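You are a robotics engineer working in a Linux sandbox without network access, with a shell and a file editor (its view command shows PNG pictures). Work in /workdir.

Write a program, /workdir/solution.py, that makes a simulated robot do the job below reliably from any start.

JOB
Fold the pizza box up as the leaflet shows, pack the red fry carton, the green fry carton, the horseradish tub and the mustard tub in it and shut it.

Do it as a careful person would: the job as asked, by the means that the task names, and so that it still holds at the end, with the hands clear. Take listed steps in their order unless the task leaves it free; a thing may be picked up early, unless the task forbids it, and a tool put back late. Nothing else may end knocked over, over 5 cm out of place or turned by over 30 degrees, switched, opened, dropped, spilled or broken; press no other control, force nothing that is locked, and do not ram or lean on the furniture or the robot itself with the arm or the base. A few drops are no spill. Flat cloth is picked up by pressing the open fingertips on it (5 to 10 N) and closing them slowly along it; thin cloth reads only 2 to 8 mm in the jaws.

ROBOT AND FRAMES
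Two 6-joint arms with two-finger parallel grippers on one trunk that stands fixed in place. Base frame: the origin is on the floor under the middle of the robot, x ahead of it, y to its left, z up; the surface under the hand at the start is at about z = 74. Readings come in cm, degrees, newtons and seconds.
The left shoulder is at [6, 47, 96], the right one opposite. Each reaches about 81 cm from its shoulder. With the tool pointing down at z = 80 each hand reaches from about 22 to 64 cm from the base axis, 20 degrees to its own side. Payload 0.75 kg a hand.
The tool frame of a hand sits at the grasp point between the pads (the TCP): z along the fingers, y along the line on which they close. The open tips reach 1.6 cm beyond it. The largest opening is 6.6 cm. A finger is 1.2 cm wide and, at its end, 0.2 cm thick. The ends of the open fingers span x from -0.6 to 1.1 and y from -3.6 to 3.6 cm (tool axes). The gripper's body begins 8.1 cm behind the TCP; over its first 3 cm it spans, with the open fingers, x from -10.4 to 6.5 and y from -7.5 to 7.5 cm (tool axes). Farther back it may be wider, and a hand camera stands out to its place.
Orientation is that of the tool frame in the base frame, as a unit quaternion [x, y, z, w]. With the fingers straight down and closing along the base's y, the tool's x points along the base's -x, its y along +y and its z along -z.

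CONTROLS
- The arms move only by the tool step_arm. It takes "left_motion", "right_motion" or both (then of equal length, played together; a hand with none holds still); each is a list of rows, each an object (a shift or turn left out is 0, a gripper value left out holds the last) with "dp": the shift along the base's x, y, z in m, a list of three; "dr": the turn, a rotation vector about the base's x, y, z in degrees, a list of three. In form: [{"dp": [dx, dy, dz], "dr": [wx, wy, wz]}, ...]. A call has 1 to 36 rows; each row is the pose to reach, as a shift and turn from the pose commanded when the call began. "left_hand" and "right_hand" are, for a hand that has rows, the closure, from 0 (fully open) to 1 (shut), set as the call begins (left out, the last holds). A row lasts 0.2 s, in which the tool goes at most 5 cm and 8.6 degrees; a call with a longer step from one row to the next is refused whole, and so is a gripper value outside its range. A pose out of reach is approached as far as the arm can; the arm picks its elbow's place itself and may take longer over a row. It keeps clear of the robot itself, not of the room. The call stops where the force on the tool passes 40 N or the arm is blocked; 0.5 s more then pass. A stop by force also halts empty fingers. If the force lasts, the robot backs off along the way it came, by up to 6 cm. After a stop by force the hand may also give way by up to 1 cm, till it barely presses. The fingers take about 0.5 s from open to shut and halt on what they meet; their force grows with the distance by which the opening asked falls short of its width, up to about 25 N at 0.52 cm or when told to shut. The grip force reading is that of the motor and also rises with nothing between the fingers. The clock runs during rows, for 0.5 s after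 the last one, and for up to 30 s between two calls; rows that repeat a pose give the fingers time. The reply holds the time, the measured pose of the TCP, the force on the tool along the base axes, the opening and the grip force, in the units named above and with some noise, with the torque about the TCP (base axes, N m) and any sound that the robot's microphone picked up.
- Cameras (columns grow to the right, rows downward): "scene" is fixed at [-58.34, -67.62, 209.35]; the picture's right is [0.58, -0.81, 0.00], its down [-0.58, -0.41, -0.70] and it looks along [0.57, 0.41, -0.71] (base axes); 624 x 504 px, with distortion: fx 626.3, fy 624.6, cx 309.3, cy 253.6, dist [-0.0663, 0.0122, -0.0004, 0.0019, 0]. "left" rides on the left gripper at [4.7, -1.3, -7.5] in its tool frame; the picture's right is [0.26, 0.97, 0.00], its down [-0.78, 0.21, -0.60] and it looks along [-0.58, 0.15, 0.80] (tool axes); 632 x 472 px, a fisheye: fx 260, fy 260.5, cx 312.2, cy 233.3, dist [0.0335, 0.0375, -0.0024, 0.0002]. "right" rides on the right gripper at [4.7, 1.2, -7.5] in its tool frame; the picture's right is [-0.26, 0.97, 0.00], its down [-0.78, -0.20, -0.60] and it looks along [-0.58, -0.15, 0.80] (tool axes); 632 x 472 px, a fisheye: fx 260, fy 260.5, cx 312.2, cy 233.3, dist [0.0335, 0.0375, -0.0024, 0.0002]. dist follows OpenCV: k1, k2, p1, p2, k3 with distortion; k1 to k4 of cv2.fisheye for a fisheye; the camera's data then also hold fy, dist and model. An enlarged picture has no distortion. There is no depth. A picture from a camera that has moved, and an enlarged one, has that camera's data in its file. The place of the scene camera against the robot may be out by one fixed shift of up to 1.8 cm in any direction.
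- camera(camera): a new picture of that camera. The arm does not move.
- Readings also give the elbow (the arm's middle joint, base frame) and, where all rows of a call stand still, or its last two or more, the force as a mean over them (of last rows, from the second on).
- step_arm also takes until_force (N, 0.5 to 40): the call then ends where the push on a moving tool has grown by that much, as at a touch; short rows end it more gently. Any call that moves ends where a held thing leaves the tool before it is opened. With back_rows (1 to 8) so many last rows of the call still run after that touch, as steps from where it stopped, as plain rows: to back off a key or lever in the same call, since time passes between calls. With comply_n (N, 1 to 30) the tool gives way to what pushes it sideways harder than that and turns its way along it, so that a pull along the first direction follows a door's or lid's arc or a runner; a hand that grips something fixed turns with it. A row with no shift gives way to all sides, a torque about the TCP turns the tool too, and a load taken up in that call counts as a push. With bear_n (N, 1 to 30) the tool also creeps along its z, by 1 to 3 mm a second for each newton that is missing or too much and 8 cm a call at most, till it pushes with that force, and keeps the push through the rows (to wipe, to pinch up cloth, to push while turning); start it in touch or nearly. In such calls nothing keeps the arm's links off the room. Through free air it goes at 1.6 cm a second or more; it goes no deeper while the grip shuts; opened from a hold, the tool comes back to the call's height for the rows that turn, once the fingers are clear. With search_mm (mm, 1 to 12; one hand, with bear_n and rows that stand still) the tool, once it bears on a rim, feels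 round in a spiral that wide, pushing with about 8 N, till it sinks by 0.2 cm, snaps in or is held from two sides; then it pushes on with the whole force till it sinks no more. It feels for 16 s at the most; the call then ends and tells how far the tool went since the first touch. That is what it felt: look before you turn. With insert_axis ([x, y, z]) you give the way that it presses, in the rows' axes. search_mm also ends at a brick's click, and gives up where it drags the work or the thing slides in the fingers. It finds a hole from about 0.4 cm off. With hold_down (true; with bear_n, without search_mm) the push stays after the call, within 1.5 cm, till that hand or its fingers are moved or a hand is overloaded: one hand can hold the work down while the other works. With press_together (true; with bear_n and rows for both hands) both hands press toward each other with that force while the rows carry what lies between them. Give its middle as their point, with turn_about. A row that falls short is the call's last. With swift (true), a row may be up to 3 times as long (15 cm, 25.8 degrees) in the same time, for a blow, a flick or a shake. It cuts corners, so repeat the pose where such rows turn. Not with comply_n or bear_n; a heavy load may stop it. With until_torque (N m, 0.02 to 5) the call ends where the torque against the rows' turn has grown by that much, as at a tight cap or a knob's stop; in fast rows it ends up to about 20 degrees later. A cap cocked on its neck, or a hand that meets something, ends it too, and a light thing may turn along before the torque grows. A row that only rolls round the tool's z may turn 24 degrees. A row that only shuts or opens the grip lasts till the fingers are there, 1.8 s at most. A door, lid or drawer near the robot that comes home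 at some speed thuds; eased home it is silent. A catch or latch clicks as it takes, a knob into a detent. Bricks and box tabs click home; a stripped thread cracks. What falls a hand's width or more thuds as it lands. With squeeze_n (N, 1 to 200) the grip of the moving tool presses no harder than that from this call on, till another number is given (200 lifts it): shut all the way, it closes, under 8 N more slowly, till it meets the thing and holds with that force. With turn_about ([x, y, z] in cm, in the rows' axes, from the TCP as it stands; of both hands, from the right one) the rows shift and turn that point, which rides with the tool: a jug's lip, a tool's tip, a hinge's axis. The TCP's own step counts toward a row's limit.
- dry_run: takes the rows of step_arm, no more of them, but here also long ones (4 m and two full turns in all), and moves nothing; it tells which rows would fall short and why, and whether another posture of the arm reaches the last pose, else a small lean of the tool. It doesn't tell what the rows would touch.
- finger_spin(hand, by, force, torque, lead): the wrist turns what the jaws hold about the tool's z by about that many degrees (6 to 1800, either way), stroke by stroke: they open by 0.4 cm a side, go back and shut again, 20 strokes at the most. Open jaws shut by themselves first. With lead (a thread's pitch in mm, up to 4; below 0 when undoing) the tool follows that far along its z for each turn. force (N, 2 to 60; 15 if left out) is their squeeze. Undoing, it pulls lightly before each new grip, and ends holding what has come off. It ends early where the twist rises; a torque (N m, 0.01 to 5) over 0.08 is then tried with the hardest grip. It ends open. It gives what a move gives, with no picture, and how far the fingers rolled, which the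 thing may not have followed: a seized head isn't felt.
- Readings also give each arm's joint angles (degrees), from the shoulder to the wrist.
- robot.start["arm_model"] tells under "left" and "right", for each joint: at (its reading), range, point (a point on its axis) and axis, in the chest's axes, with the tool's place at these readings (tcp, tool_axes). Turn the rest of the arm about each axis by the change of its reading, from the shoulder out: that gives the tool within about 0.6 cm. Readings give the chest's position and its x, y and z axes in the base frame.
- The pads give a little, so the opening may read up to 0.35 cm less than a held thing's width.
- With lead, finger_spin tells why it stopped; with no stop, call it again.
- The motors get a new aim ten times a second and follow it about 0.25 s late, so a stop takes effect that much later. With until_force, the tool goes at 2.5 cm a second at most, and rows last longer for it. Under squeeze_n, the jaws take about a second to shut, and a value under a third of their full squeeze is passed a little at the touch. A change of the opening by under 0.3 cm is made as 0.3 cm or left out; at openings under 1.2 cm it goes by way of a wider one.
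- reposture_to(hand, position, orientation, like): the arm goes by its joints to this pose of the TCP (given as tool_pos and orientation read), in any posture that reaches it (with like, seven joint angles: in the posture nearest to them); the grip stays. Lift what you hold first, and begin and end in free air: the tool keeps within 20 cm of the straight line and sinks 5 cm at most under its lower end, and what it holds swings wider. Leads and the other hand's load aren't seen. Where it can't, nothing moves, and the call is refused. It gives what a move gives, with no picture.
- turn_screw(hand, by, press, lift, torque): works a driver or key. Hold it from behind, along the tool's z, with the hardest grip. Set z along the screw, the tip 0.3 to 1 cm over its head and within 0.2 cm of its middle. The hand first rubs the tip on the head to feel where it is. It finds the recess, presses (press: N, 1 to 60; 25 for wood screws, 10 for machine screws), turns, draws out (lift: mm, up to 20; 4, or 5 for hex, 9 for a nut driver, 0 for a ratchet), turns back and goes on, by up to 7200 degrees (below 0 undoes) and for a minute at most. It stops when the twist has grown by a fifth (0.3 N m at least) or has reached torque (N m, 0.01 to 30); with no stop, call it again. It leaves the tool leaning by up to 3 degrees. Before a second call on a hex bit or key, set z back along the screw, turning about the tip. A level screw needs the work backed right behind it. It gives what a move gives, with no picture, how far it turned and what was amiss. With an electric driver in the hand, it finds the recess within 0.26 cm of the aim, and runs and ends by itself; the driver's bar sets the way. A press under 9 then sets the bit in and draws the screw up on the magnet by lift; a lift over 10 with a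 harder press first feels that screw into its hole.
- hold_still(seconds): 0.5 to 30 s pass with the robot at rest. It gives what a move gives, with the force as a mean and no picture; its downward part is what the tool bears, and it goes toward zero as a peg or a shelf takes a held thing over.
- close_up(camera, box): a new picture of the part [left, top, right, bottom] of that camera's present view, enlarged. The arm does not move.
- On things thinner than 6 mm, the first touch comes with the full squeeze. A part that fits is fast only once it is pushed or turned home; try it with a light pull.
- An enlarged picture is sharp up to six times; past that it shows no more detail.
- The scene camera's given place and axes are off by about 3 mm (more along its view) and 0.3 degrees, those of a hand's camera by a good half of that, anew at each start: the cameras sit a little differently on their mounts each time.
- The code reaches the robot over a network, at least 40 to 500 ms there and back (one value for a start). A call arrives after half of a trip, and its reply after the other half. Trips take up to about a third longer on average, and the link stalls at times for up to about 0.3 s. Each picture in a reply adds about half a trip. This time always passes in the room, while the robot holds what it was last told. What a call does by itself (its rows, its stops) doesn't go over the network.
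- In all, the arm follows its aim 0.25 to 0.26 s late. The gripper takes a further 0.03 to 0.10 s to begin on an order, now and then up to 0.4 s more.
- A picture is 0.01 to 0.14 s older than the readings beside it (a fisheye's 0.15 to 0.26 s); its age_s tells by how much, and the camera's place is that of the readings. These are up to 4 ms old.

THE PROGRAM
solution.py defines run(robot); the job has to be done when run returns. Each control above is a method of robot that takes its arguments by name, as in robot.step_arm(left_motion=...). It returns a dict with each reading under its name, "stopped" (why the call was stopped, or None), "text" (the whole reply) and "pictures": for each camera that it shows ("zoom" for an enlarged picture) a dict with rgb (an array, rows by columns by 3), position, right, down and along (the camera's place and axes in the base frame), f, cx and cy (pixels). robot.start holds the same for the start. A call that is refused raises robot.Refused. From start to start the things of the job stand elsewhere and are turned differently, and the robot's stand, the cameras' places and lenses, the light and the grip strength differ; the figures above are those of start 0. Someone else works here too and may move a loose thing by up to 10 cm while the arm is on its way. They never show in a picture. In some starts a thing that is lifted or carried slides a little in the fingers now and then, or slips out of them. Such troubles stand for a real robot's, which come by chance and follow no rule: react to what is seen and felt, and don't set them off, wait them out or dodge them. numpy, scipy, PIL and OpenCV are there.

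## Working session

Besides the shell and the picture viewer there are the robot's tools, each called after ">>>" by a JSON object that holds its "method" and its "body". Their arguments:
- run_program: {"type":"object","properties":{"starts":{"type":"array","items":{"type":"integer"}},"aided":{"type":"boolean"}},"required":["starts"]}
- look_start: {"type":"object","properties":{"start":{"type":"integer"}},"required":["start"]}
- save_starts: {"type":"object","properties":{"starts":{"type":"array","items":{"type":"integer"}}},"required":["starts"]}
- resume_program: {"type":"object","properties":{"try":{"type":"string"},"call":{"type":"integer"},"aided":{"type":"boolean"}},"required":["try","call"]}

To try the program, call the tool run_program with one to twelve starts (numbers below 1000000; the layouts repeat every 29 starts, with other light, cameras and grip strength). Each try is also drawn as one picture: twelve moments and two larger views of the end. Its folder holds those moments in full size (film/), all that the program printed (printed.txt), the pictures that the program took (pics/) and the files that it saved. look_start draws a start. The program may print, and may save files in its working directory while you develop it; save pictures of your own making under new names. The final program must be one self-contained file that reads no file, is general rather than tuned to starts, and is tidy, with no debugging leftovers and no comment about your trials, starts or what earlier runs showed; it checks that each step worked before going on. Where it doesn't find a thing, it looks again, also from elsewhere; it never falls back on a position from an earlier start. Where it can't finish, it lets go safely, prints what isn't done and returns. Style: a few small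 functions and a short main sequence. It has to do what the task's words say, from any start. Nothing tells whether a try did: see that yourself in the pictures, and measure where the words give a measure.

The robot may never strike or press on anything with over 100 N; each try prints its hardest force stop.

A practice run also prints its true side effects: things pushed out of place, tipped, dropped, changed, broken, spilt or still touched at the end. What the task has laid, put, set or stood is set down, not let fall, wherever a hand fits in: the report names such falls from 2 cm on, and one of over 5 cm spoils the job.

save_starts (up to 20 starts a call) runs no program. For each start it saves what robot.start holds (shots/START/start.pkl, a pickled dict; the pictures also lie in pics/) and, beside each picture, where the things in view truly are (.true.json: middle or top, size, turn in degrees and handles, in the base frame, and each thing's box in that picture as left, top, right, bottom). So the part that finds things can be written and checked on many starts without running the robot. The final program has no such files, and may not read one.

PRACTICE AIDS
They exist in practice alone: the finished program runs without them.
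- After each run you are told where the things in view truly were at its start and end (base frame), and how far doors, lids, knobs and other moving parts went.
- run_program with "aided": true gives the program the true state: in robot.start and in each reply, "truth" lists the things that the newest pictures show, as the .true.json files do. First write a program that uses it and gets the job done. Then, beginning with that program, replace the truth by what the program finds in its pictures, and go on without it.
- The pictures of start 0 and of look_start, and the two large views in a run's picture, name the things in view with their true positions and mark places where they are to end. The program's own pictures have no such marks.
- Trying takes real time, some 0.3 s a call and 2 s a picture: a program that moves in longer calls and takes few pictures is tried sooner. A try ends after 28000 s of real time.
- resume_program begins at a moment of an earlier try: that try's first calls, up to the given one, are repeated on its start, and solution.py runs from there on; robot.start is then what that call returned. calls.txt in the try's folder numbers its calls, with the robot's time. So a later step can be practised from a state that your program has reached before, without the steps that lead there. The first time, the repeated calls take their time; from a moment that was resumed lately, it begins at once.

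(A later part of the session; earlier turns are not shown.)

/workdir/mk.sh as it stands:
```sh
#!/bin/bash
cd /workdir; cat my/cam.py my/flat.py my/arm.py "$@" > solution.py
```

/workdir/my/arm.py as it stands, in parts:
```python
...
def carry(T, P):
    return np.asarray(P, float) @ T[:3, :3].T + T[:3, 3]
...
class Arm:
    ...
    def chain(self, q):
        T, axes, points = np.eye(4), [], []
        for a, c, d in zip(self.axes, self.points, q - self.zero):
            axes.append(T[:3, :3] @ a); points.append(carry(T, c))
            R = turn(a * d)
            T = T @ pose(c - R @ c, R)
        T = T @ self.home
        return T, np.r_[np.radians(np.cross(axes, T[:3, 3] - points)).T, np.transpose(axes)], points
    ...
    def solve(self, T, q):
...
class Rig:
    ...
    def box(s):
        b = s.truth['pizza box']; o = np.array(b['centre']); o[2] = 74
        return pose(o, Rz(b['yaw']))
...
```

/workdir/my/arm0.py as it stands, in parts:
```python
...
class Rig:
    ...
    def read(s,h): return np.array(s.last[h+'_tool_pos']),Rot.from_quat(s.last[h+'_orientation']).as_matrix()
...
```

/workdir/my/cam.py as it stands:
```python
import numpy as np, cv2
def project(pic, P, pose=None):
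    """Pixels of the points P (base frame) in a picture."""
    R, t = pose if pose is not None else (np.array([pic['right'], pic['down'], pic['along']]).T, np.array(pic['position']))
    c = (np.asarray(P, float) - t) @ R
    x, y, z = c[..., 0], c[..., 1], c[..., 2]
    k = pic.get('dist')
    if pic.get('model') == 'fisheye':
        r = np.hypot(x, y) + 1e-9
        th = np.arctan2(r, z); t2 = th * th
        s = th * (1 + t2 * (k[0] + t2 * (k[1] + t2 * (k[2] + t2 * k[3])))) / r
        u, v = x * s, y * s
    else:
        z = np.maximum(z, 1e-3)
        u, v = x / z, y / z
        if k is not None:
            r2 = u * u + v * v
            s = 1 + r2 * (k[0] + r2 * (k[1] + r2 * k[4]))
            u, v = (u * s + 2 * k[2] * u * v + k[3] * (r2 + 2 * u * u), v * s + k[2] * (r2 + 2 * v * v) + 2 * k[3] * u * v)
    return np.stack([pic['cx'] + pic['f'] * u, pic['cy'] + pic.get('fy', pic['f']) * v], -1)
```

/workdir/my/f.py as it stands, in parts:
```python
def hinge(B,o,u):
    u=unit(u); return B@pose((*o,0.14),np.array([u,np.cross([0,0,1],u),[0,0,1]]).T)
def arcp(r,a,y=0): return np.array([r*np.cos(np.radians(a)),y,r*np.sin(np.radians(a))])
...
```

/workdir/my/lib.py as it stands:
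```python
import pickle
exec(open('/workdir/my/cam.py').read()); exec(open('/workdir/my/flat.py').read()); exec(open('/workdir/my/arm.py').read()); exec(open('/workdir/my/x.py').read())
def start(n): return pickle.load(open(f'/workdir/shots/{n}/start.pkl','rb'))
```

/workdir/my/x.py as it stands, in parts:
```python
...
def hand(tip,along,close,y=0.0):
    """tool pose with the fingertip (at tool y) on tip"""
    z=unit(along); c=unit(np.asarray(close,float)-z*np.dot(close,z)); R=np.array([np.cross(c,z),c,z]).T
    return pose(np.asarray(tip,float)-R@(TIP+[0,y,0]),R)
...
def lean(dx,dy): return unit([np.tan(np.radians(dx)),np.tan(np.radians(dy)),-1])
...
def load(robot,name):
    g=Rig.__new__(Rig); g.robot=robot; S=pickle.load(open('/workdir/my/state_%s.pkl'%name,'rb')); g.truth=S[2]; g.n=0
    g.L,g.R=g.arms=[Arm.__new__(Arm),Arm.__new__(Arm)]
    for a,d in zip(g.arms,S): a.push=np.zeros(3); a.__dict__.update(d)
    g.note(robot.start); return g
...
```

View /workdir/my/a.png

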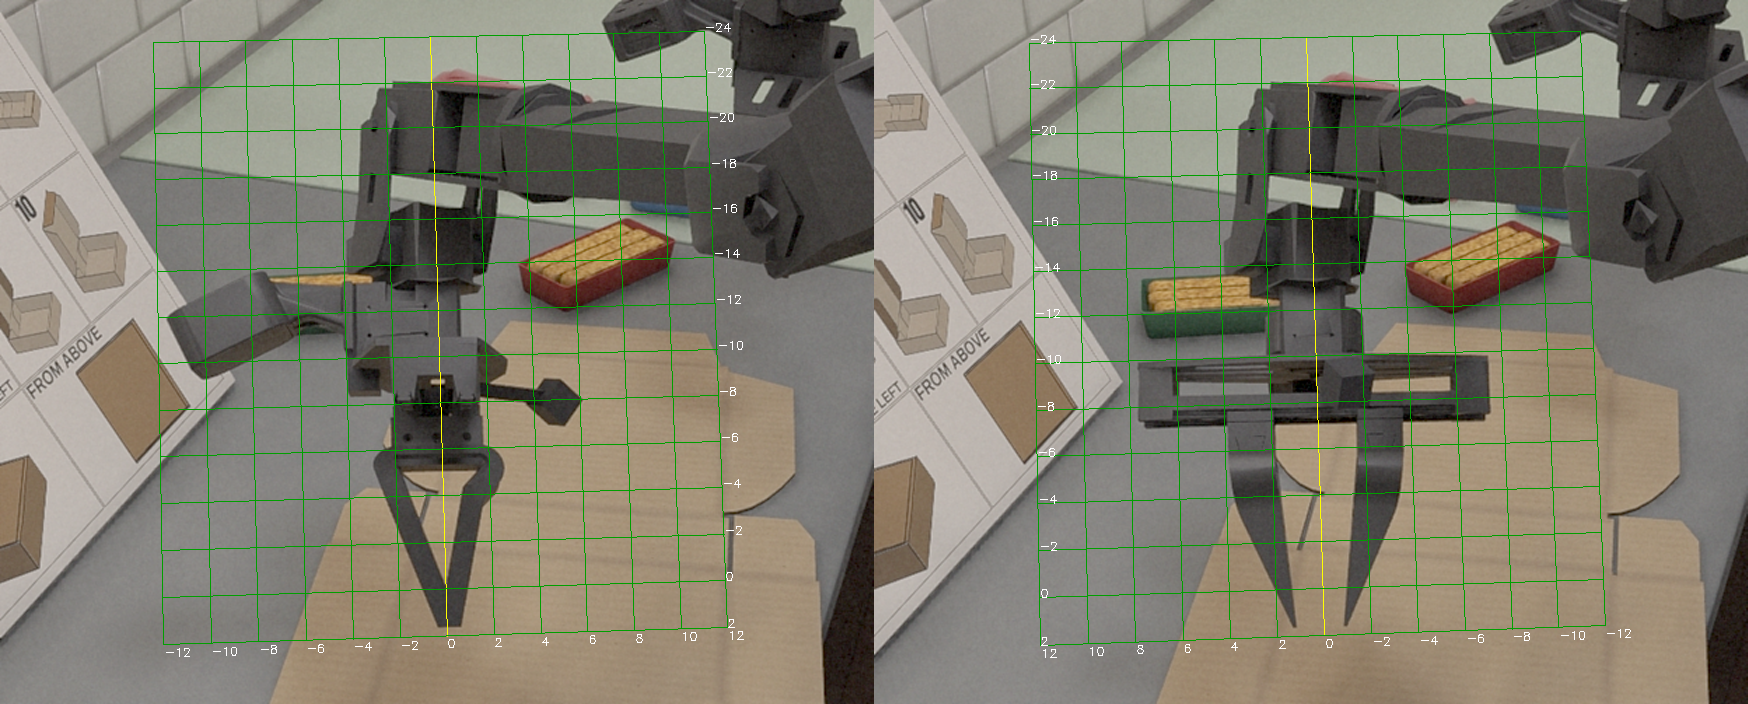

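```bash
cd /workdir; cat > my/body.py <<'EOF'
HAND = np.array([(x, y, -9, 1.9) for x in (-2.2, 1.4) for y in (-6, -3, 0, 3, 6)] + [(5, 0, -7.6, 1.7), (-5.5, 0, -11.5, 1.8),
                (-9, 0, -11.8, 3.0), (0, 0, -12, 3), (0, 0, -16, 3.5), (0, 0, -20, 3.6)])
FINGER = np.array([(.3, .3, 1, .6), (.3, .55, -.1, .8), (-.2, .85, -1.4, .9), (.9, .85, -1.4, .9), (-.7, 1.3, -3.2, 1.1), (1.3, 1.3, -3.2, 1.1),
                   (-1.2, 1.7, -5.5, 1.4), (1.6, 1.7, -5.5, 1.4)])
def spheres(arm, q, width):
    T, _, joints = arm.chain(q + arm.error[:6])
    S = np.r_[FINGER + [0, width / 2, 0, 0], (FINGER + [0, width / 2, 0, 0]) * [1, -1, 1, 1], HAND]
    P = carry(T, S[:, :3]); wrist = P[-1]
    fore = wrist + np.linspace(0.15, 1, 7)[:, None] * (joints[2] - wrist)
    return np.c_[np.r_[P, fore] + arm.error[6:9], np.r_[S[:, 3], [3.6] * 7]]
def apart(A, B):
    return (np.linalg.norm(A[:, None, :3] - B[:, :3], axis=2) - A[:, 3:] - B[:, 3]).min()
EOF
cat >> my/lib.py <<'EOF'
exec(open('/workdir/my/body.py').read()); exec(open('/workdir/my/f.py').read())
def state(name):
    S=pickle.load(open('/workdir/my/state_%s.pkl'%name,'rb')); g=Rig.__new__(Rig); g.truth=S[2]; g.L,g.R=g.arms=[Arm.__new__(Arm),Arm.__new__(Arm)]
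    for a,d in zip(g.arms,S): a.push=np.zeros(3); a.__dict__.update(d)
    return g
EOF
cat > my/t11.py <<'EOF'
exec(open('/workdir/my/lib.py').read())
g=state('a5'); L,R=g.arms; B=g.box(); print(L.points[2],L.points[4])
for rs in (1,-1):
  qr,m=R.solve(B@hand((0,6,.5),lean(-10,-25),(rs,0,0)),R.zero); print('R',qr,m)
  for sx in (1,-1):
    for sgn in (1,-1):
        H=hinge(B,(sx*9.15,-6),(sx,0,0)); o=[]
        for b in (30,60,90,120,150):
            q,m=L.solve(H@hand(arcp(4.5,b),(0,0,-1),(sgn,0,0),sgn*3.3),L.zero); o.append(apart(spheres(L,q,6.6),spheres(R,qr,0)))
        print(sx,sgn,np.array(o),q,m)
EOF
python3 my/t11.py; sed -i 's#my/arm.py#my/arm.py my/body.py#' mk.sh
```

```text
[ 15.94  40.13 124.11] [ 40.53  23.08 121.95]
R [ 49.14  55.11  62.91  24.74  39.95 -65.17] 0.0011455074078564776
1 1 [4.01 3.36 1.66 0.97 1.87] [ 44.23  33.97  96.66   1.24  47.76 146.91] 0.00016644382706535046
1 -1 [ 1.66  0.07 -1.92 -4.19 -5.35] [ 44.6   34.64  95.34   1.17  48.49 -32.68] 0.00035206424238361147
-1 1 [ 3.68  3.23  2.13 -0.19 -1.88] [ 40.6   37.91  88.88   1.17  51.67 -36.68] 0.0010105270312181752
-1 -1 [5.64 4.37 3.48 3.22 3.03] [ 40.21  37.23  90.23   1.24  50.93 142.89] 5.1099369020947344e-05
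R [ 48.7   54.77  64.14  25.45  39.24 113.68] 0.0002223107037355324
1 1 [7.08 6.45 5.29 4.18 3.49] [ 44.23  33.97  96.66   1.24  47.76 146.91] 0.00016644382706535046
1 -1 [3.8  4.82 4.13 2.7  0.87] [ 44.6   34.64  95.34   1.17  48.49 -32.68] 0.00035206424238361147
-1 1 [4.73 4.84 4.61 4.   1.81] [ 40.6   37.91  88.88   1.17  51.67 -36.68] 0.0010105270312181752
-1 -1 [8.26 8.08 7.07 5.45 4.27] [ 40.21  37.23  90.23   1.24  50.93 142.89] 5.1099369020947344e-05
```

```bash
cd /workdir && cat mk.sh && cat my/cam.py my/flat.py my/arm.py my/body.py
```

```text
#!/bin/bash
cd /workdir; cat my/cam.py my/flat.py my/arm.py my/body.py "$@" > solution.py
import numpy as np, cv2
def project(pic, P, pose=None):
    """Pixels of the points P (base frame) in a picture."""
    R, t = pose if pose is not None else (np.array([pic['right'], pic['down'], pic['along']]).T, np.array(pic['position']))
    c = (np.asarray(P, float) - t) @ R
    x, y, z = c[..., 0], c[..., 1], c[..., 2]
    k = pic.get('dist')
    if pic.get('model') == 'fisheye':
        r = np.hypot(x, y) + 1e-9
        th = np.arctan2(r, z); t2 = th * th
        s = th * (1 + t2 * (k[0] + t2 * (k[1] + t2 * (k[2] + t2 * k[3])))) / r
        u, v = x * s, y * s
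    else:
        z = np.maximum(z, 1e-3)
        u, v = x / z, y / z
        if k is not None:
            r2 = u * u + v * v
            s = 1 + r2 * (k[0] + r2 * (k[1] + r2 * k[4]))
            u, v = (u * s + 2 * k[2] * u * v + k[3] * (r2 + 2 * u * u), v * s + k[2] * (r2 + 2 * v * v) + 2 * k[3] * u * v)
    return np.stack([pic['cx'] + pic['f'] * u, pic['cy'] + pic.get('fy', pic['f']) * v], -1)
import numpy as np, cv2
from scipy.spatial.transform import Rotation as Rot
from scipy.optimize import least_squares
from scipy.ndimage import map_coordinates
HALF = np.array([(0,-20.79),(3.25,-20.79),(3.45,-21.08),(6.5,-21.08),(6.7,-20.79),(8.6,-20.79),(8.92,-15.2),(9.25,-15.15),(9.25,-9.65),
  (9.5,-9.5),(9.5,-15.35),(13.3,-15.35),(14.28,-13.3),(14.28,-9.4),(14.47,-9.4),(14.47,9.4),(14.28,9.4),(14.28,13.3),(13.3,15.35),(9.5,15.35),(9.5,9.5),
  (9.15,9.5),(9.15,15.05),(8.8,15.05),(8.87,15.42),(10.05,16.1),(11.25,17.15),(12.27,18.65),(13.22,20.55),(13.22,30.88),(8.8,32.62),(8.8,33.37),(8.24,33.37),(7.06,37.77),(0,37.77)])
SLOT = np.array([(3.2,-9.2),(6.85,-9.2),(6.85,-8.75),(3.2,-8.75),(3.2,-9.2)])
def samples(step=0.7, half=HALF):
    P,N,I=[],[],[]
    for s in (1,-1):
        for k,(a,b) in enumerate(zip(half[:-1],half[1:])):
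            L=np.linalg.norm(b-a)
            if L<0.9 or k in (7,9,19,21): continue
            n=max(1,int(L/step)); d=(b-a)/L
            for u in (np.arange(n)+.5)/n:
                P.append([*((a+(b-a)*u)*[s,1]),0.28]); N.append([d[1]*s,-d[0],0]); I.append((k,u,s))
    return np.array(P),np.array(N),np.array(I)
def tan_score(rgb):
    f=cv2.GaussianBlur(rgb.astype(np.float32),(0,0),0.7)
    return f[...,0]-f[...,2]+0.25*f[...,1], f
def fit(pic, R, t, reach=(25,14,8,4,3), half=HALF, info=None):
    """R,t: camera pose in box frame"""
    P,N,I=samples(half=half)
    S,f=tan_score(pic['rgb']); H,W=S.shape
    lum=f.max(-1)
    for w in reach:
        uv=project(pic,P,(R,t)); n=project(pic,P+N*0.05,(R,t))-uv
        T=np.cross([0,0,1],N); tt=project(pic,P+T*0.05,(R,t))-uv; tt/=np.linalg.norm(tt,axis=1)[:,None]
        n=n-tt*(n*tt).sum(1)[:,None]; n/=np.linalg.norm(n,axis=1)[:,None]
        o=np.arange(-w-2,w+2.01,0.5)
        L=uv[:,None]+n[:,None]*o[None,:,None]
        s=map_coordinates(S,[L[...,1],L[...,0]],order=1,mode='nearest')
        lu=map_coordinates(lum,[L[...,1],L[...,0]],order=1,mode='nearest')
        g=s[:,:-4]-s[:,4:]
        ref=np.percentile(S,97)
        far=np.minimum(np.arange(g.shape[1])+12,len(o)-1)
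        g=g*(lu[:,far]>0.22*np.percentile(lum,90)) if w>4 else g
        k=g.argmax(1); k=np.clip(k,1,g.shape[1]-2); ar=np.arange(len(k))
        a,b,c=g[ar,k-1],g[ar,k],g[ar,k+1]
        off=o[2:-2][k]+0.5*np.clip(0.5*(a-c)/np.minimum(a-2*b+c,-1e-6),-1,1)
        out=uv+n*(off[:,None]+6)
        ok=(b>0.2*ref)&(uv[:,0]>3)&(uv[:,0]<W-4)&(uv[:,1]>3)&(uv[:,1]<H-4)&(map_coordinates(lum,[out[:,1],out[:,0]],order=1)>0.22*np.percentile(lum,90))
        tg=uv+n*off[:,None]
        def res(x): return ((project(pic,P[ok],(Rot.from_rotvec(x[:3]).as_matrix()@R,t+x[3:]))-tg[ok])*n[ok]).sum(1)
        if ok.sum()<10: return R,t,0,9
        x=least_squares(lambda x:np.r_[res(x),x[:3]*3,x[3:]*0.3],np.zeros(6),loss='cauchy',f_scale=max(0.4,w/6)).x
        r=res(x); R=Rot.from_rotvec(x[:3]).as_matrix()@R; t=t+x[3:]
    good=np.abs(r)<1
    if info is not None: info.update(I=I[ok][good],tg=tg[ok][good],n=n[ok][good],r=r[good])
    return R,t,int(good.sum()),float(np.sqrt(np.mean(r[good]**2)))
def Rz(deg): return Rot.from_euler('z',deg,degrees=True).as_matrix()
import pickle, time
np.set_printoptions(precision=2,suppress=True,linewidth=200)
def turn(v):
    return cv2.Rodrigues(np.radians(np.asarray(v, float)))[0]
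def angle_vec(R):
    return Rot.from_matrix(R).as_rotvec(degrees=True)
def pose(p=(0, 0, 0), R=np.eye(3)):
    T = np.eye(4); T[:3, :3] = R; T[:3, 3] = p
    return T
def inv(T):
    return pose(-T[:3, :3].T @ T[:3, 3], T[:3, :3].T)
def carry(T, P):
    return np.asarray(P, float) @ T[:3, :3].T + T[:3, 3]
def gap(A, B):
    return np.r_[B[:3, 3] - A[:3, 3], angle_vec(B[:3, :3] @ A[:3, :3].T)]
def nudge(T, d):
    return pose(T[:3, 3] + d[:3], turn(d[3:]) @ T[:3, :3])
def unit(v):
    return np.asarray(v, float) / np.linalg.norm(v)
DOWN = np.diag([-1., 1, -1])
JOINTS = [0, 1, 3, 4, 5, 6]
FRICTION = np.array([0.3, 0.5, 0.45, 0.17, 0.18, 0.33])
STIFF = np.array([100., 400, 400, 30, 65, 18])
SAG = np.array([0, 0.9, 0.45, 0, 0, 0])
class Arm:
    def __init__(self, name, start):
        m = start['arm_model'][name]
        self.name = name
        self.axes = [unit(m['axis'][j]) for j in JOINTS]
        self.points = np.array(m['point'])[JOINTS] + start['chest position']
        self.zero = np.array(m['at'])[JOINTS]
        self.limits = np.array(m['range'])[JOINTS]
        self.home = pose(np.add(m['tcp'], start['chest position']), Rot.from_matrix(np.array(m['tool_axes']).T).as_matrix())
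        self.error = np.zeros(15)
        self.q = self.zero.copy()
        self.bias = -SAG.copy()
        self.side = np.zeros(6)
        self.goal = self.q.copy()
        self.push = np.zeros(3)
        self.sent = pose(self.chain(self.q + self.bias)[0][:3, 3], DOWN)
        p = start['pictures'][name]
        self.mount = inv(self.home) @ pose(p['position'], Rot.from_matrix(np.array([p['right'], p['down'], p['along']]).T).as_matrix())
    def chain(self, q):
        T, axes, points = np.eye(4), [], []
        for a, c, d in zip(self.axes, self.points, q - self.zero):
            axes.append(T[:3, :3] @ a); points.append(carry(T, c))
            R = turn(a * d)
            T = T @ pose(c - R @ c, R)
        T = T @ self.home
        return T, np.r_[np.radians(np.cross(axes, T[:3, 3] - points)).T, np.transpose(axes)], points
    def tool(self, q=None, error=None):
        e = self.error if error is None else error
        return pose(e[6:9]) @ self.chain((self.q if q is None else q) + e[:6])[0]
    def eye(self, q=None, error=None):
        e = self.error if error is None else error
        return self.tool(q, e) @ self.mount @ pose(e[9:12], turn(e[12:15]))
    def solve(self, T, q):
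        T = pose(-self.error[6:9]) @ T
        q = q + self.error[:6]
        w = np.array([1, 1, 1, .2, .2, .2])
        for _ in range(40):
            A, J, _ = self.chain(q)
            d = gap(A, T) * w
            if np.linalg.norm(d) < 0.003: break
            J = J * w[:, None]
            step = np.linalg.solve(J.T @ J + 1e-4 * np.eye(6), J.T @ d)
            q = np.clip(q + step * min(1, 15 / np.abs(step).max()), self.limits[:, 0] + 3, self.limits[:, 1] - 3)
        return q - self.error[:6], np.linalg.norm(d)
    def plan(self, way, v, w):
        T0, F0, q, out = self.tool(self.goal), self.push, self.goal, []
        for stop in way:
            T, F = stop if isinstance(stop, tuple) else (stop, np.zeros(3))
            d = gap(T0, T)
            n = max(1, int(np.ceil(max(np.linalg.norm(d[:3]) / v, np.linalg.norm(d[3:]) / w, np.linalg.norm(F - F0) / 3))))
            for k in range(1, n + 1):
                q, miss = self.solve(nudge(T0, d * k / n), q)
                if miss > 0.3: print('UNREACH', self.name, nudge(T0, d * k / n)[:3, 3], miss, q)
                out.append((q, F0 + (F - F0) * k / n))
            T0, F0 = T, np.asarray(F, float)
        return out
    def rows(self, qs):
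        out, sent = [], self.sent
        for q, self.push in qs:
            self.side = np.clip(self.side + (q - self.goal) / 0.1, -1, 1)
            self.goal = q
            self.qc = q + self.bias + FRICTION * self.side + self.strain(q, self.push)
            self.sent = self.chain(self.qc)[0]
            d = gap(sent, self.sent)
            out.append({'dp': (d[:3] / 100).tolist(), 'dr': d[3:].tolist()})
        return out
    def strain(self, q, force):
        T, J, _ = self.chain(q)
        return J.T @ np.r_[np.degrees(force), np.cross(T[:3, 2] * 1.6, force)] / STIFF
    def learn(self):
        self.bias += np.clip(self.goal - self.q, -1, 1)
        self.goal = self.q.copy()
class Rig:
    def __init__(s, robot):
        s.robot = robot; s.truth = {}; s.n=0
        s.L, s.R = s.arms = [Arm(h, robot.start) for h in ('left', 'right')]
        s.note(robot.start)
    def note(s, r):
        for t in r.get('truth', []): s.truth[t['name'].replace('pizza box ', '')] = t
        if 'left_tool_pos' in r:
            s.last = r
            for a in s.arms:
                a.q = np.array(r[a.name + '_joint angles'])[JOINTS]; a.force = np.array(r[a.name + '_wrist_force']); a.opening = r[a.name + '_finger_gap']
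        return r
    def play(s, paths, grip={}, rest=0, **kw):
        n = max(map(len, paths.values())) + rest
        for k in range(0, n, 36):
            args = dict(kw)
            for a, qs in paths.items():
                args[a.name + '_motion'] = a.rows((qs + [qs[-1]] * n)[k:min(n, k + 36)])
                if a in grip: args[a.name + '_hand'] = grip[a]
            r = s.note(s.robot.step_arm(**args)); s.n+=1
            if r['stopped']:
                print('STOP', r['stopped'])
                for a in paths:
                    a.goal = a.q.copy(); a.sent = a.chain(a.q)[0]; a.push = np.zeros(3)
                break
        return r
    def move(s, ways, v=3.0, w=6.0, **kw):
        return s.play({a: a.plan(x if isinstance(x, list) else [x], v, w) for a, x in ways.items()}, **kw)
    def place(s, ways, tol=0.12, **kw):
        s.move(ways, **kw)
        for k in range(3):
            todo = {}
            for a, x in ways.items():
                T = x[-1] if isinstance(x, list) else x
                a.learn()
                if np.linalg.norm(gap(a.tool(), T)[:3]) > tol: todo[a] = T
            if not todo or k == 2: break
            s.move(todo, rest=1)
    def box(s):
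        b = s.truth['pizza box']; o = np.array(b['centre']); o[2] = 74
        return pose(o, Rz(b['yaw']))
    def look(s, a):
        n = getattr(a, 'name', a)
        s.n+=1
        return s.note(s.robot.camera(camera=n))['pictures'][n]
    def angles(s): return {k: t['now'] for k, t in s.truth.items() if 'now' in t and abs(t['now']) > 0.5}
PRIOR = np.array([1, 1, 1, 3, 3, 4, .7, .7, .5, .15, .15, .15, .17, .17, .17])
def calibrate(arm, views):
    """views: (q, true camera pose)"""
    def res(e):
        out = []
        for q, C in views:
            tip = inv(arm.mount)
            out.append(gap(arm.eye(q, e) @ tip, C @ tip) / [.06, .06, .06, .15, .15, .15])
        return np.concatenate(out + [e / PRIOR])
    r = least_squares(res, arm.error, loss='soft_l1', f_scale=2)
    arm.error = r.x
    return r.fun[:-15].reshape(-1, 6) * [.06, .06, .06, .15, .15, .15]
def sight(g, arm, B, pic=None):
    pic = g.look(arm) if pic is None else pic
    C = inv(B) @ arm.eye()
    R, t, n, rms = fit(pic, C[:3, :3], C[:3, 3], reach=(30, 20, 12, 7, 4, 3))
    return arm.q.copy(), B @ pose(t, R), n, rms
HAND = np.array([(x, y, -9, 1.9) for x in (-2.2, 1.4) for y in (-6, -3, 0, 3, 6)] + [(5, 0, -7.6, 1.7), (-5.5, 0, -11.5, 1.8),
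                (-9, 0, -11.8, 3.0), (0, 0, -12, 3), (0, 0, -16, 3.5), (0, 0, -20, 3.6)])
FINGER = np.array([(.3, .3, 1, .6), (.3, .55, -.1, .8), (-.2, .85, -1.4, .9), (.9, .85, -1.4, .9), (-.7, 1.3, -3.2, 1.1), (1.3, 1.3, -3.2, 1.1),
                   (-1.2, 1.7, -5.5, 1.4), (1.6, 1.7, -5.5, 1.4)])
def spheres(arm, q, width):
    T, _, joints = arm.chain(q + arm.error[:6])
    S = np.r_[FINGER + [0, width / 2, 0, 0], (FINGER + [0, width / 2, 0, 0]) * [1, -1, 1, 1], HAND]
    P = carry(T, S[:, :3]); wrist = P[-1]
    fore = wrist + np.linspace(0.15, 1, 7)[:, None] * (joints[2] - wrist)
    return np.c_[np.r_[P, fore] + arm.error[6:9], np.r_[S[:, 3], [3.6] * 7]]
def apart(A, B):
    return (np.linalg.norm(A[:, None, :3] - B[:, :3], axis=2) - A[:, 3:] - B[:, 3]).min()
```

```bash
cd /workdir && cat my/x.py my/f.py my/lib.py && cat my/e10.py && ls my runs
```

```text
TIP=np.array([0.27,0,1.6])
def hand(tip,along,close,y=0.0):
    """tool pose with the fingertip (at tool y) on tip"""
    z=unit(along); c=unit(np.asarray(close,float)-z*np.dot(close,z)); R=np.array([np.cross(c,z),c,z]).T
    return pose(np.asarray(tip,float)-R@(TIP+[0,y,0]),R)
def tipof(a,y=0.0): return carry(a.tool(),TIP+[0,y,0])
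def lean(dx,dy): return unit([np.tan(np.radians(dx)),np.tan(np.radians(dy)),-1])
def calib_all(g,robot):
    B=g.box(); views={a:[] for a in g.arms}
    def rep(a,pic=None):
        q,C,n,rms=sight(g,a,B,pic)
        if n>50: views[a].append((q,C)); calibrate(a,views[a])
        else: print('bad view',n)
    for a in g.arms: rep(a,robot.start['pictures'][a.name])
    x=B[0,3]-6
    for (pl,rl),(pr,rr) in zip([((x,22,86),(0,0,-60)),((x+2,22,84),(-30,0,0)),((x+6,20,85),(0,0,-130))],[((x,-12,86),(0,0,70)),((x,-8,84),(30,0,0)),((x+3,-12,85),(0,0,130))]):
        g.move({g.L:pose(pl,turn(rl)@DOWN),g.R:pose(pr,turn(rr)@DOWN)},rest=1)
        for a in g.arms: rep(a)
    g.move({g.L:pose((x,25,90),DOWN),g.R:pose((x,-15,90),DOWN)})
    for a in g.arms: a.learn(); print(a.name,calibrate(a,views[a]).std(0),a.error)
def save(g,name):
    pickle.dump([{k:v for k,v in a.__dict__.items()} for a in g.arms]+[g.truth],open('/workdir/my/state_%s.pkl'%name,'wb')); print('saved',name,'at call',g.n)
def load(robot,name):
    g=Rig.__new__(Rig); g.robot=robot; S=pickle.load(open('/workdir/my/state_%s.pkl'%name,'rb')); g.truth=S[2]; g.n=0
    g.L,g.R=g.arms=[Arm.__new__(Arm),Arm.__new__(Arm)]
    for a,d in zip(g.arms,S): a.push=np.zeros(3); a.__dict__.update(d)
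    g.note(robot.start); return g
def st(g,B,tag,*arms):
    b=g.truth['pizza box']
    print(tag,*[f"{a.name[0]} {carry(inv(B),tipof(a,y))} F{B[:3,:3].T@a.force}" for a,y in arms],'box',b['centre'],b['yaw'],b['tilt'],g.angles())
def snap(g,B,c=(0,0,3),r=17):
    if not hasattr(g,'scene'): g.scene=g.look('scene')
    uv=project(g.scene,carry(B,c)); s=g.scene['f']*r/np.linalg.norm(carry(B,c)-g.scene['position'])
    g.n+=1
    return g.note(g.robot.close_up(camera='scene',box=[int(max(0,uv[0]-s*1.24)),int(max(0,uv[1]-s)),int(min(623,uv[0]+s*1.24)),int(min(503,uv[1]+s))]))['pictures']['zoom']
def hinge(B,o,u):
    u=unit(u); return B@pose((*o,0.14),np.array([u,np.cross([0,0,1],u),[0,0,1]]).T)
def arcp(r,a,y=0): return np.array([r*np.cos(np.radians(a)),y,r*np.sin(np.radians(a))])
def show(g,tag,H,a,y=0):
    b=g.truth['pizza box']
    print(tag,carry(inv(H),tipof(a,y)),'Fz',a.force[2],'gap',a.opening,g.last[a.name+'_grasp_force'],b['centre'],b['yaw'],{k:v for k,v in g.angles().items() if abs(v)>1.5})
DN=np.array([0,0,-1.])
def pry(g,a,H,r,sgn,tops=(14,40),S=7.5,P=15):
    x=r+0.45-6.6
    f=lambda t,w,z=0.14: H@hand((x,0,z),turn((0,-t,0))@[0,0,-1],(sgn,0,0),-sgn*w/2)
    s=lambda t: show(g,t,H,a,sgn*a.opening/2)
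    g.place({a:[f(-2.7,6.6,7),f(-2.7,6.6,2)]},grip={a:0.})
    g.move({a:[f(-2.7,6.6,0.5),(f(-2.7,6.6),DN*P)]},v=1); s('down')
    for k,top in enumerate(tops):
        g.move({a:(f(-2.7,6.2),DN*P)},grip={a:1-4.6/6.6},squeeze_n=S,rest=6); s('sq')
        w=a.opening
        g.move({a:[(f(t,w),DN*P) for t in np.linspace(-2.7,top,int(top/4)+2)[1:]]},v=2,w=5,rest=8); s(top)
        if k<len(tops)-1: g.move({a:[(f(top,6.6),DN*P)]*2+[(f(t,6.6),DN*P) for t in np.linspace(top,-2.7,int(top/4)+2)[1:]]},grip={a:0.},v=2,w=5); s('back')
    g.move({a:[f(top,6.6),f(top,6.6),f(top,6.6,1),f(top/2,6.6,4),f(0,6.6,8)]},grip={a:0.},v=2); s('up')
def anchor(g,a,at,d,close=(1,0,0),P=12):
    B=g.box(); hold=lambda z: B@hand((*at,z),d,close)
    g.place({a:[hold(8),hold(2.5)]},grip={a:1.0})
    g.move({a:[hold(0.9),(hold(0.5),DN*P)]},v=1); st(g,B,'hold',(a,0))
def sweep(g,a,H,r,sgn,a0,top=154):
    f=lambda p: H@hand(p,(0,0,-1),(sgn,0,0),sgn*3.3)
    s=lambda t: show(g,t,H,a,sgn*3.3)
    e=arcp(r,a0); d=np.array([0.1,0,e[2]-0.6])
    g.place({a:[f(e+[0.8,0,6]),f(e+[0.8,0,0]-d)]},grip={a:0.}); s('start')
    for b in (a0,a0+10,a0+20,a0+30,70):
        g.move({a:f(arcp(r,b)-d)},v=1); s(b)
    g.move({a:[f(arcp(4.2,b)+turn((0,-b,0))@[0,0,-0.14]) for b in np.linspace(90,top,5)]},v=1.2,rest=14); s('top')
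    g.move({a:[f(arcp(4.4,b)) for b in np.linspace(top,75,5)]+[f((1.5,0,8))]},v=1.5); s('free')
def rock(g,a,Hf,name,sgn,x,top,final=None,P=15):
    H=Hf(); IN=-H[:3,0]
    f=lambda t,w,z=0.14: H@hand((-x,0,z),turn((0,-t,0))@[0,0,-1],(sgn,0,0),-sgn*w/2)
    s=lambda t: show(g,t,Hf(),a,-sgn*a.opening/2)
    g.place({a:[f(0,6.6,1.5)]},grip={a:0.})
    g.move({a:[f(0,6.6,0.5),(f(0,6.6),DN*P)]},v=1); s('down')
    if final is None:
        g.move({a:(f(0,6.1),DN*P)},grip={a:1-3.0/6.6},squeeze_n=7.5,rest=5); s('sq')
        w=a.opening
        g.move({a:[(f(t,w-t/top),DN*P+IN*2) for t in np.linspace(0,top,int(top/4)+2)[1:]]},v=2,w=6,rest=8); s(top)
        w=a.opening
    else:
        g.move({a:[(f(t,6.6),DN*P+IN*2) for t in np.linspace(0,top,int(top/4)+2)[1:]]},v=2,w=6); s(top)
        for w in np.linspace(6.6,final,7)[1:]:
            g.move({a:(f(top,w),DN*(P+5)+IN*4)},grip={a:1-w/6.6},squeeze_n=200,rest=0); s(round(w,1))
        g.note(g.robot.hold_still(seconds=3)); g.n+=1; s('held')
    g.move({a:[f(top,w,0.6),f(top,6.6,1.2)]+[f(t,6.6,1.5) for t in np.linspace(top,0,5)]},grip={a:0.},v=2,w=7); s('up')
def sweep2(g,a,Hf,name,sgn,top=150):
    H=Hf(); r=5.32; a0=g.angles()[name]
    f=lambda p: H@hand(p,(0,0,-1),(sgn,0,0),sgn*3.3)
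    e=arcp(r,a0); d=np.array([0.06,0,0.9])
    g.place({a:[f(e+[0.6,0,6]),f(e+[0.6,0,0]-d)]},grip={a:0.})
    Fn=1.0
    for b in list(np.arange(a0+8,top,12))+[top]*3+list(np.arange(top-20,70,-20)):
        H=Hf()
        n=arcp(1,b+90); u=arcp(1,b)
        p=arcp(r,b)-d if b<90 else arcp(4.5,b)-n*0.14
        C=max(0,Fn*np.tan(np.radians(60-b)))+1 if b<60 else 0
        g.move({a:(f(p),H[:3,:3]@(Fn*n-C*u))},v=1.5,rest=3)
        now=g.angles()[name]; bx=g.truth['pizza box']
        print(round(b),now,'Fn %.1f'%Fn,carry(inv(Hf()),tipof(a,sgn*3.3)),p,H[:3,:3].T@g.last['left_mean force'],bx['centre'],bx['yaw'])
        Fn=np.clip(Fn+np.radians(b-now)*4.5*2.5,0,14)
    g.move({a:[f(arcp(4.5,75)),f((1.8,0,8))]},v=1.5); show(g,'free',H,a)
import pickle
exec(open('/workdir/my/cam.py').read()); exec(open('/workdir/my/flat.py').read()); exec(open('/workdir/my/arm.py').read()); exec(open('/workdir/my/x.py').read())
def start(n): return pickle.load(open(f'/workdir/shots/{n}/start.pkl','rb'))
exec(open('/workdir/my/body.py').read()); exec(open('/workdir/my/f.py').read())
def state(name):
    S=pickle.load(open('/workdir/my/state_%s.pkl'%name,'rb')); g=Rig.__new__(Rig); g.truth=S[2]; g.L,g.R=g.arms=[Arm.__new__(Arm),Arm.__new__(Arm)]
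    for a,d in zip(g.arms,S): a.push=np.zeros(3); a.__dict__.update(d)
    return g
def run(robot):
    g=load(robot,'c5'); L,R=g.arms; sc=g.look('scene'); out=[]
    p=np.array([42,25,88.]); v=unit((p-sc['position'])*[1,1,0]); side=np.cross(v,[0,0,1])
    vv=unit(p-sc['position']); d=unit(np.cross(side,vv))*-1; d=d if d[2]<0 else -d
    for c in (v,side):
        T=hand(p,d,c)
        if L.solve(T@pose(R=Rz(180)),L.goal)[1]<0.1 and abs(L.solve(T@pose(R=Rz(180)),L.goal)[0][5])<abs(L.solve(T,L.goal)[0][5]): T=T@pose(R=Rz(180))
        g.move({L:T},rest=2,grip={L:0.7})
        z=snap(g,L.tool(),(0,0,-10),15); out.append((z,L.tool(),L.opening,L.chain(L.q)[2]))
    pickle.dump(out,open('/workdir/my/handpics.pkl','wb'))
my:
a.png
arm.py
arm0.py
body.py
cam.py
e1.py
e10.py
e2.py
e3.py
e4.py
e5.py
e6.py
e7.py
e8.py
e9.py
f.py
fitdata.pkl
flat.py
geo.py
handpics.pkl
lib.py
m0.png
m1.png
mont.py
rect.py
rect_raw.png
state_a5.pkl
state_b5.pkl
state_c5.pkl
state_w5.pkl
t1.py
t10.py
t11.py
t2.py
t3.py
t4.py
t5.py
t6.py
t7.py
t8.py
t9.py
x.py

runs:
003_start4
004_start4
005_start5
006_start4
007_start15
008_start4
009_start4
009_start7
010_start1
011_start5
012_start5
013_start5
014_start5
015_start5
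016_start5
017_start5
018_start5
019_start5
020_start5
021_start5
022_start5
023_start5
024_start5
025_start5
026_start5
027_start5
028_start5
029_start5
```

View /workdir/start0/pics/000_scene.png

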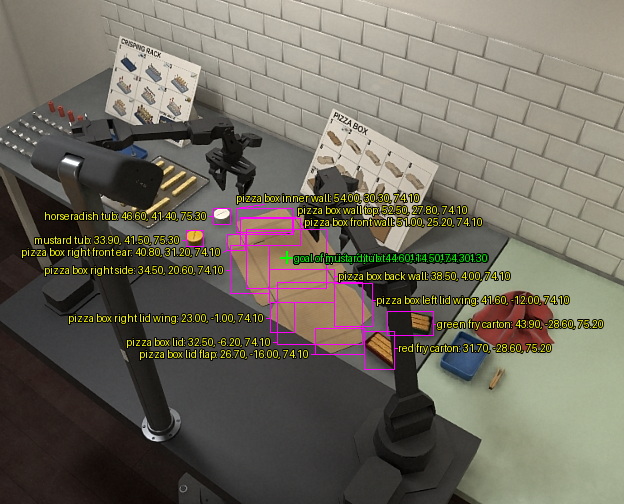

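```bash
cd /workdir && cat my/e9.py && cat my/t9.py && python3 my/t9.py && cat my/t11.py && ls runs/029_start5 runs/026_start5 shots/5
```

```text
def run(robot):
    g=load(robot,'a5'); L,R=g.arms; B=g.box()
    sweep2(g,L,lambda: hinge(g.box(),(9.15,-4),(1,0,0)),'right side',-1)
    sweep2(g,L,lambda: hinge(g.box(),(-9.15,-4),(-1,0,0)),'left side',1)
    save(g,'b5')
    snap(g,g.box())
exec(open('/workdir/my/lib.py').read())
import json,glob
s=start(5); L=Arm('left',s); R=Arm('right',s)
print(L.limits.T, L.zero, R.zero)
for n in range(29):
    T={}
    for f in glob.glob(f'/workdir/shots/{n}/pics/*.true.json'):
        d=json.load(open(f))
        for t in (d if isinstance(d,list) else d.get('things',[])): T[t['name']]=t
    o=[]
    for k in ('pizza box','red fry carton','green fry carton','horseradish tub','mustard tub'):
        t=T.get(k); o.append('%s(%5.1f %5.1f %4d)'%(k[0],t['centre'][0],t['centre'][1],t['yaw']) if t else k[0]+'?')
    print(n,*o,[ (k,t['centre'][:2]) for k,t in T.items() if 'pizza box' not in k[:9] and 'carton' not in k and 'tub' not in k][:3])
[[-175. -104.    2. -175. -105. -175.]
 [ 175.   70.  178.  175.  126.  175.]] [34.73 12.04 82.09  0.08 87.2  34.45] [60.63 16.6  69.02  0.13 95.67 60.24]
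0 p( 44.7  14.6  149) r( 31.7 -28.6  -10) g( 43.9 -28.6 -162) h( 46.6  41.4  -18) m( 33.9  41.5 -146) []
1 p( 48.9  13.9  177) r( 39.0 -29.2   73) g( 58.0 -34.5  -54) h( 42.1  42.7    2) m( 65.9  35.0  125) []
2 p( 43.4  19.7  178) r( 29.6 -24.0  162) g( 55.1 -21.2  137) h( 57.0  51.5 -121) m( 25.1  50.8  114) []
3 p( 37.3  16.7  163) r( 32.6 -28.2  -12) g( 70.9 -26.2  141) h( 69.6  35.2  -70) m( 57.7  44.4 -173) []
4 p( 44.5  11.0 -175) r( 38.6 -38.6  -13) g( 68.2 -24.2   16) h( 58.0  36.6   12) m( 39.2  39.4 -138) []
5 p( 41.1  10.1 -168) r( 51.9 -34.3  -29) g( 68.0 -22.2  116) h( 34.0  35.9 -116) m( 47.6  41.4  103) []
6 p( 48.3  23.5  151) r( 34.1 -24.7   12) g( 73.5 -21.7   45) h( 29.2  41.6   -1) m( 39.8  50.5   26) []
7 p( 41.7   9.4  177) r( 42.0 -34.7   66) g( 73.6 -26.4 -144) h( 42.8  44.9   29) m( 56.5  46.0   98) []
8 p( 46.5   8.8  -13) r( 40.0 -24.6  -35) g( 67.2 -23.6  106) h( 33.1  39.0   18) m( 45.7  54.1 -145) []
9 p( 42.6   8.4 -165) r( 46.0 -33.6   81) g( 66.2 -31.8 -130) h( 34.1  37.7  -53) m( 56.4  41.0  -22) []
10 p( 39.8   7.1  174) r( 46.9 -33.6  -67) g( 64.3 -25.5 -145) h( 37.9  39.4  161) m( 61.9  28.0  138) []
11 p( 44.0  13.5  177) r( 42.1 -33.1   29) g( 70.3 -29.5  -51) h( 40.6  45.8   60) m( 52.9  41.2   -7) []
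12 p( 32.7  16.4 -169) r( 29.1 -25.1 -156) g( 52.4 -21.5   24) h( 44.3  47.4  135) m( 32.2  43.5 -103) []
13 p( 46.8  12.1  171) r( 43.5 -29.1   83) g( 69.4 -28.6 -107) h( 46.9  40.8  -55) m( 64.1  49.0   19) []
14 p( 39.5   9.2  158) r( 39.3 -31.8   99) g( 54.0 -30.0 -122) h( 31.6  38.3 -159) m( 38.8  46.3 -174) []
15 p( 45.3  11.2 -170) r( 51.6 -33.0 -152) g( 69.9 -30.8  176) h( 59.7  31.9   66) m( 72.6  38.5  -65) []
16 p( 47.6  21.5 -170) r( 38.8 -31.7  160) g( 63.5 -25.6  -92) h( 43.5  48.3  -44) m( 60.5  47.0 -104) []
17 p( 47.1   7.2  179) r( 38.3 -42.6  -58) g( 52.7 -42.8 -122) h( 56.7  33.4  105) m( 71.0  19.5    4) []
18 p( 49.1  20.7  165) r( 44.9 -29.5   64) g( 59.1 -28.3  139) h( 47.8  50.2 -128) m( 35.4  41.0 -158) []
19 p( 48.8  16.5  164) r( 48.6 -32.0  -95) g( 64.4 -31.5   50) h( 40.2  39.2  136) m( 65.9  42.2  142) []
20 p( 44.0  14.4  145) r( 40.8 -30.6   -1) g( 73.3 -28.2 -147) h( 61.4  45.5  -95) m( 42.6  40.3 -175) []
21 p( 47.3  10.6 -172) r( 45.9 -32.2  116) g( 74.9 -34.6  176) h( 33.5  36.8  165) m( 62.8  39.1 -115) [('breaded fry', [42.3, 56.7])]
22 p( 50.5  -3.0    6) r( 39.4 -33.1 -135) g( 59.8 -27.6   72) h( 29.2  39.3   91) m( 65.6  38.3    5) []
23 p( 46.6  18.5 -173) r( 34.1 -27.1   51) g( 47.9 -28.5   21) h( 33.5  40.8  -23) m( 42.3  50.4   77) []
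24 p( 39.2   9.2  168) r( 39.9 -34.8  -78) g( 66.6 -32.6  164) h( 51.6  45.3   72) m( 32.6  43.8  -73) []
25 p( 49.3  20.1  177) r( 36.4 -27.7  134) g( 59.5 -25.7 -178) h( 37.5  51.4   24) m( 55.2  47.5  -26) []
26 p( 50.2  28.3  168) r( 40.7 -23.5  -37) g( 60.0 -25.6 -115) h( 32.7  37.6 -126) m( 34.3  54.8  -59) []
27 p( 41.7  13.2  170) r( 44.4 -33.1   76) g( 64.0 -29.4  -85) h( 48.7  40.4  138) m( 58.0  46.3  -71) []
28 p( 47.3  15.4 -177) r( 34.5 -25.9 -176) g( 63.9 -30.1 -131) h( 45.5  42.0  -28) m( 73.0  40.5  -66) []
exec(open('/workdir/my/lib.py').read())
g=state('a5'); L,R=g.arms; B=g.box(); print(L.points[2],L.points[4])
for rs in (1,-1):
  qr,m=R.solve(B@hand((0,6,.5),lean(-10,-25),(rs,0,0)),R.zero); print('R',qr,m)
  for sx in (1,-1):
    for sgn in (1,-1):
        H=hinge(B,(sx*9.15,-6),(sx,0,0)); o=[]
        for b in (30,60,90,120,150):
            q,m=L.solve(H@hand(arcp(4.5,b),(0,0,-1),(sgn,0,0),sgn*3.3),L.zero); o.append(apart(spheres(L,q,6.6),spheres(R,qr,0)))
        print(sx,sgn,np.array(o),q,m)
runs/026_start5:
calls.txt
film
film.png
pics
printed.txt
solution.py

runs/029_start5:
calls.txt
film
film.png
pics
printed.txt
solution.py

shots/5:
pics
start.pkl
```

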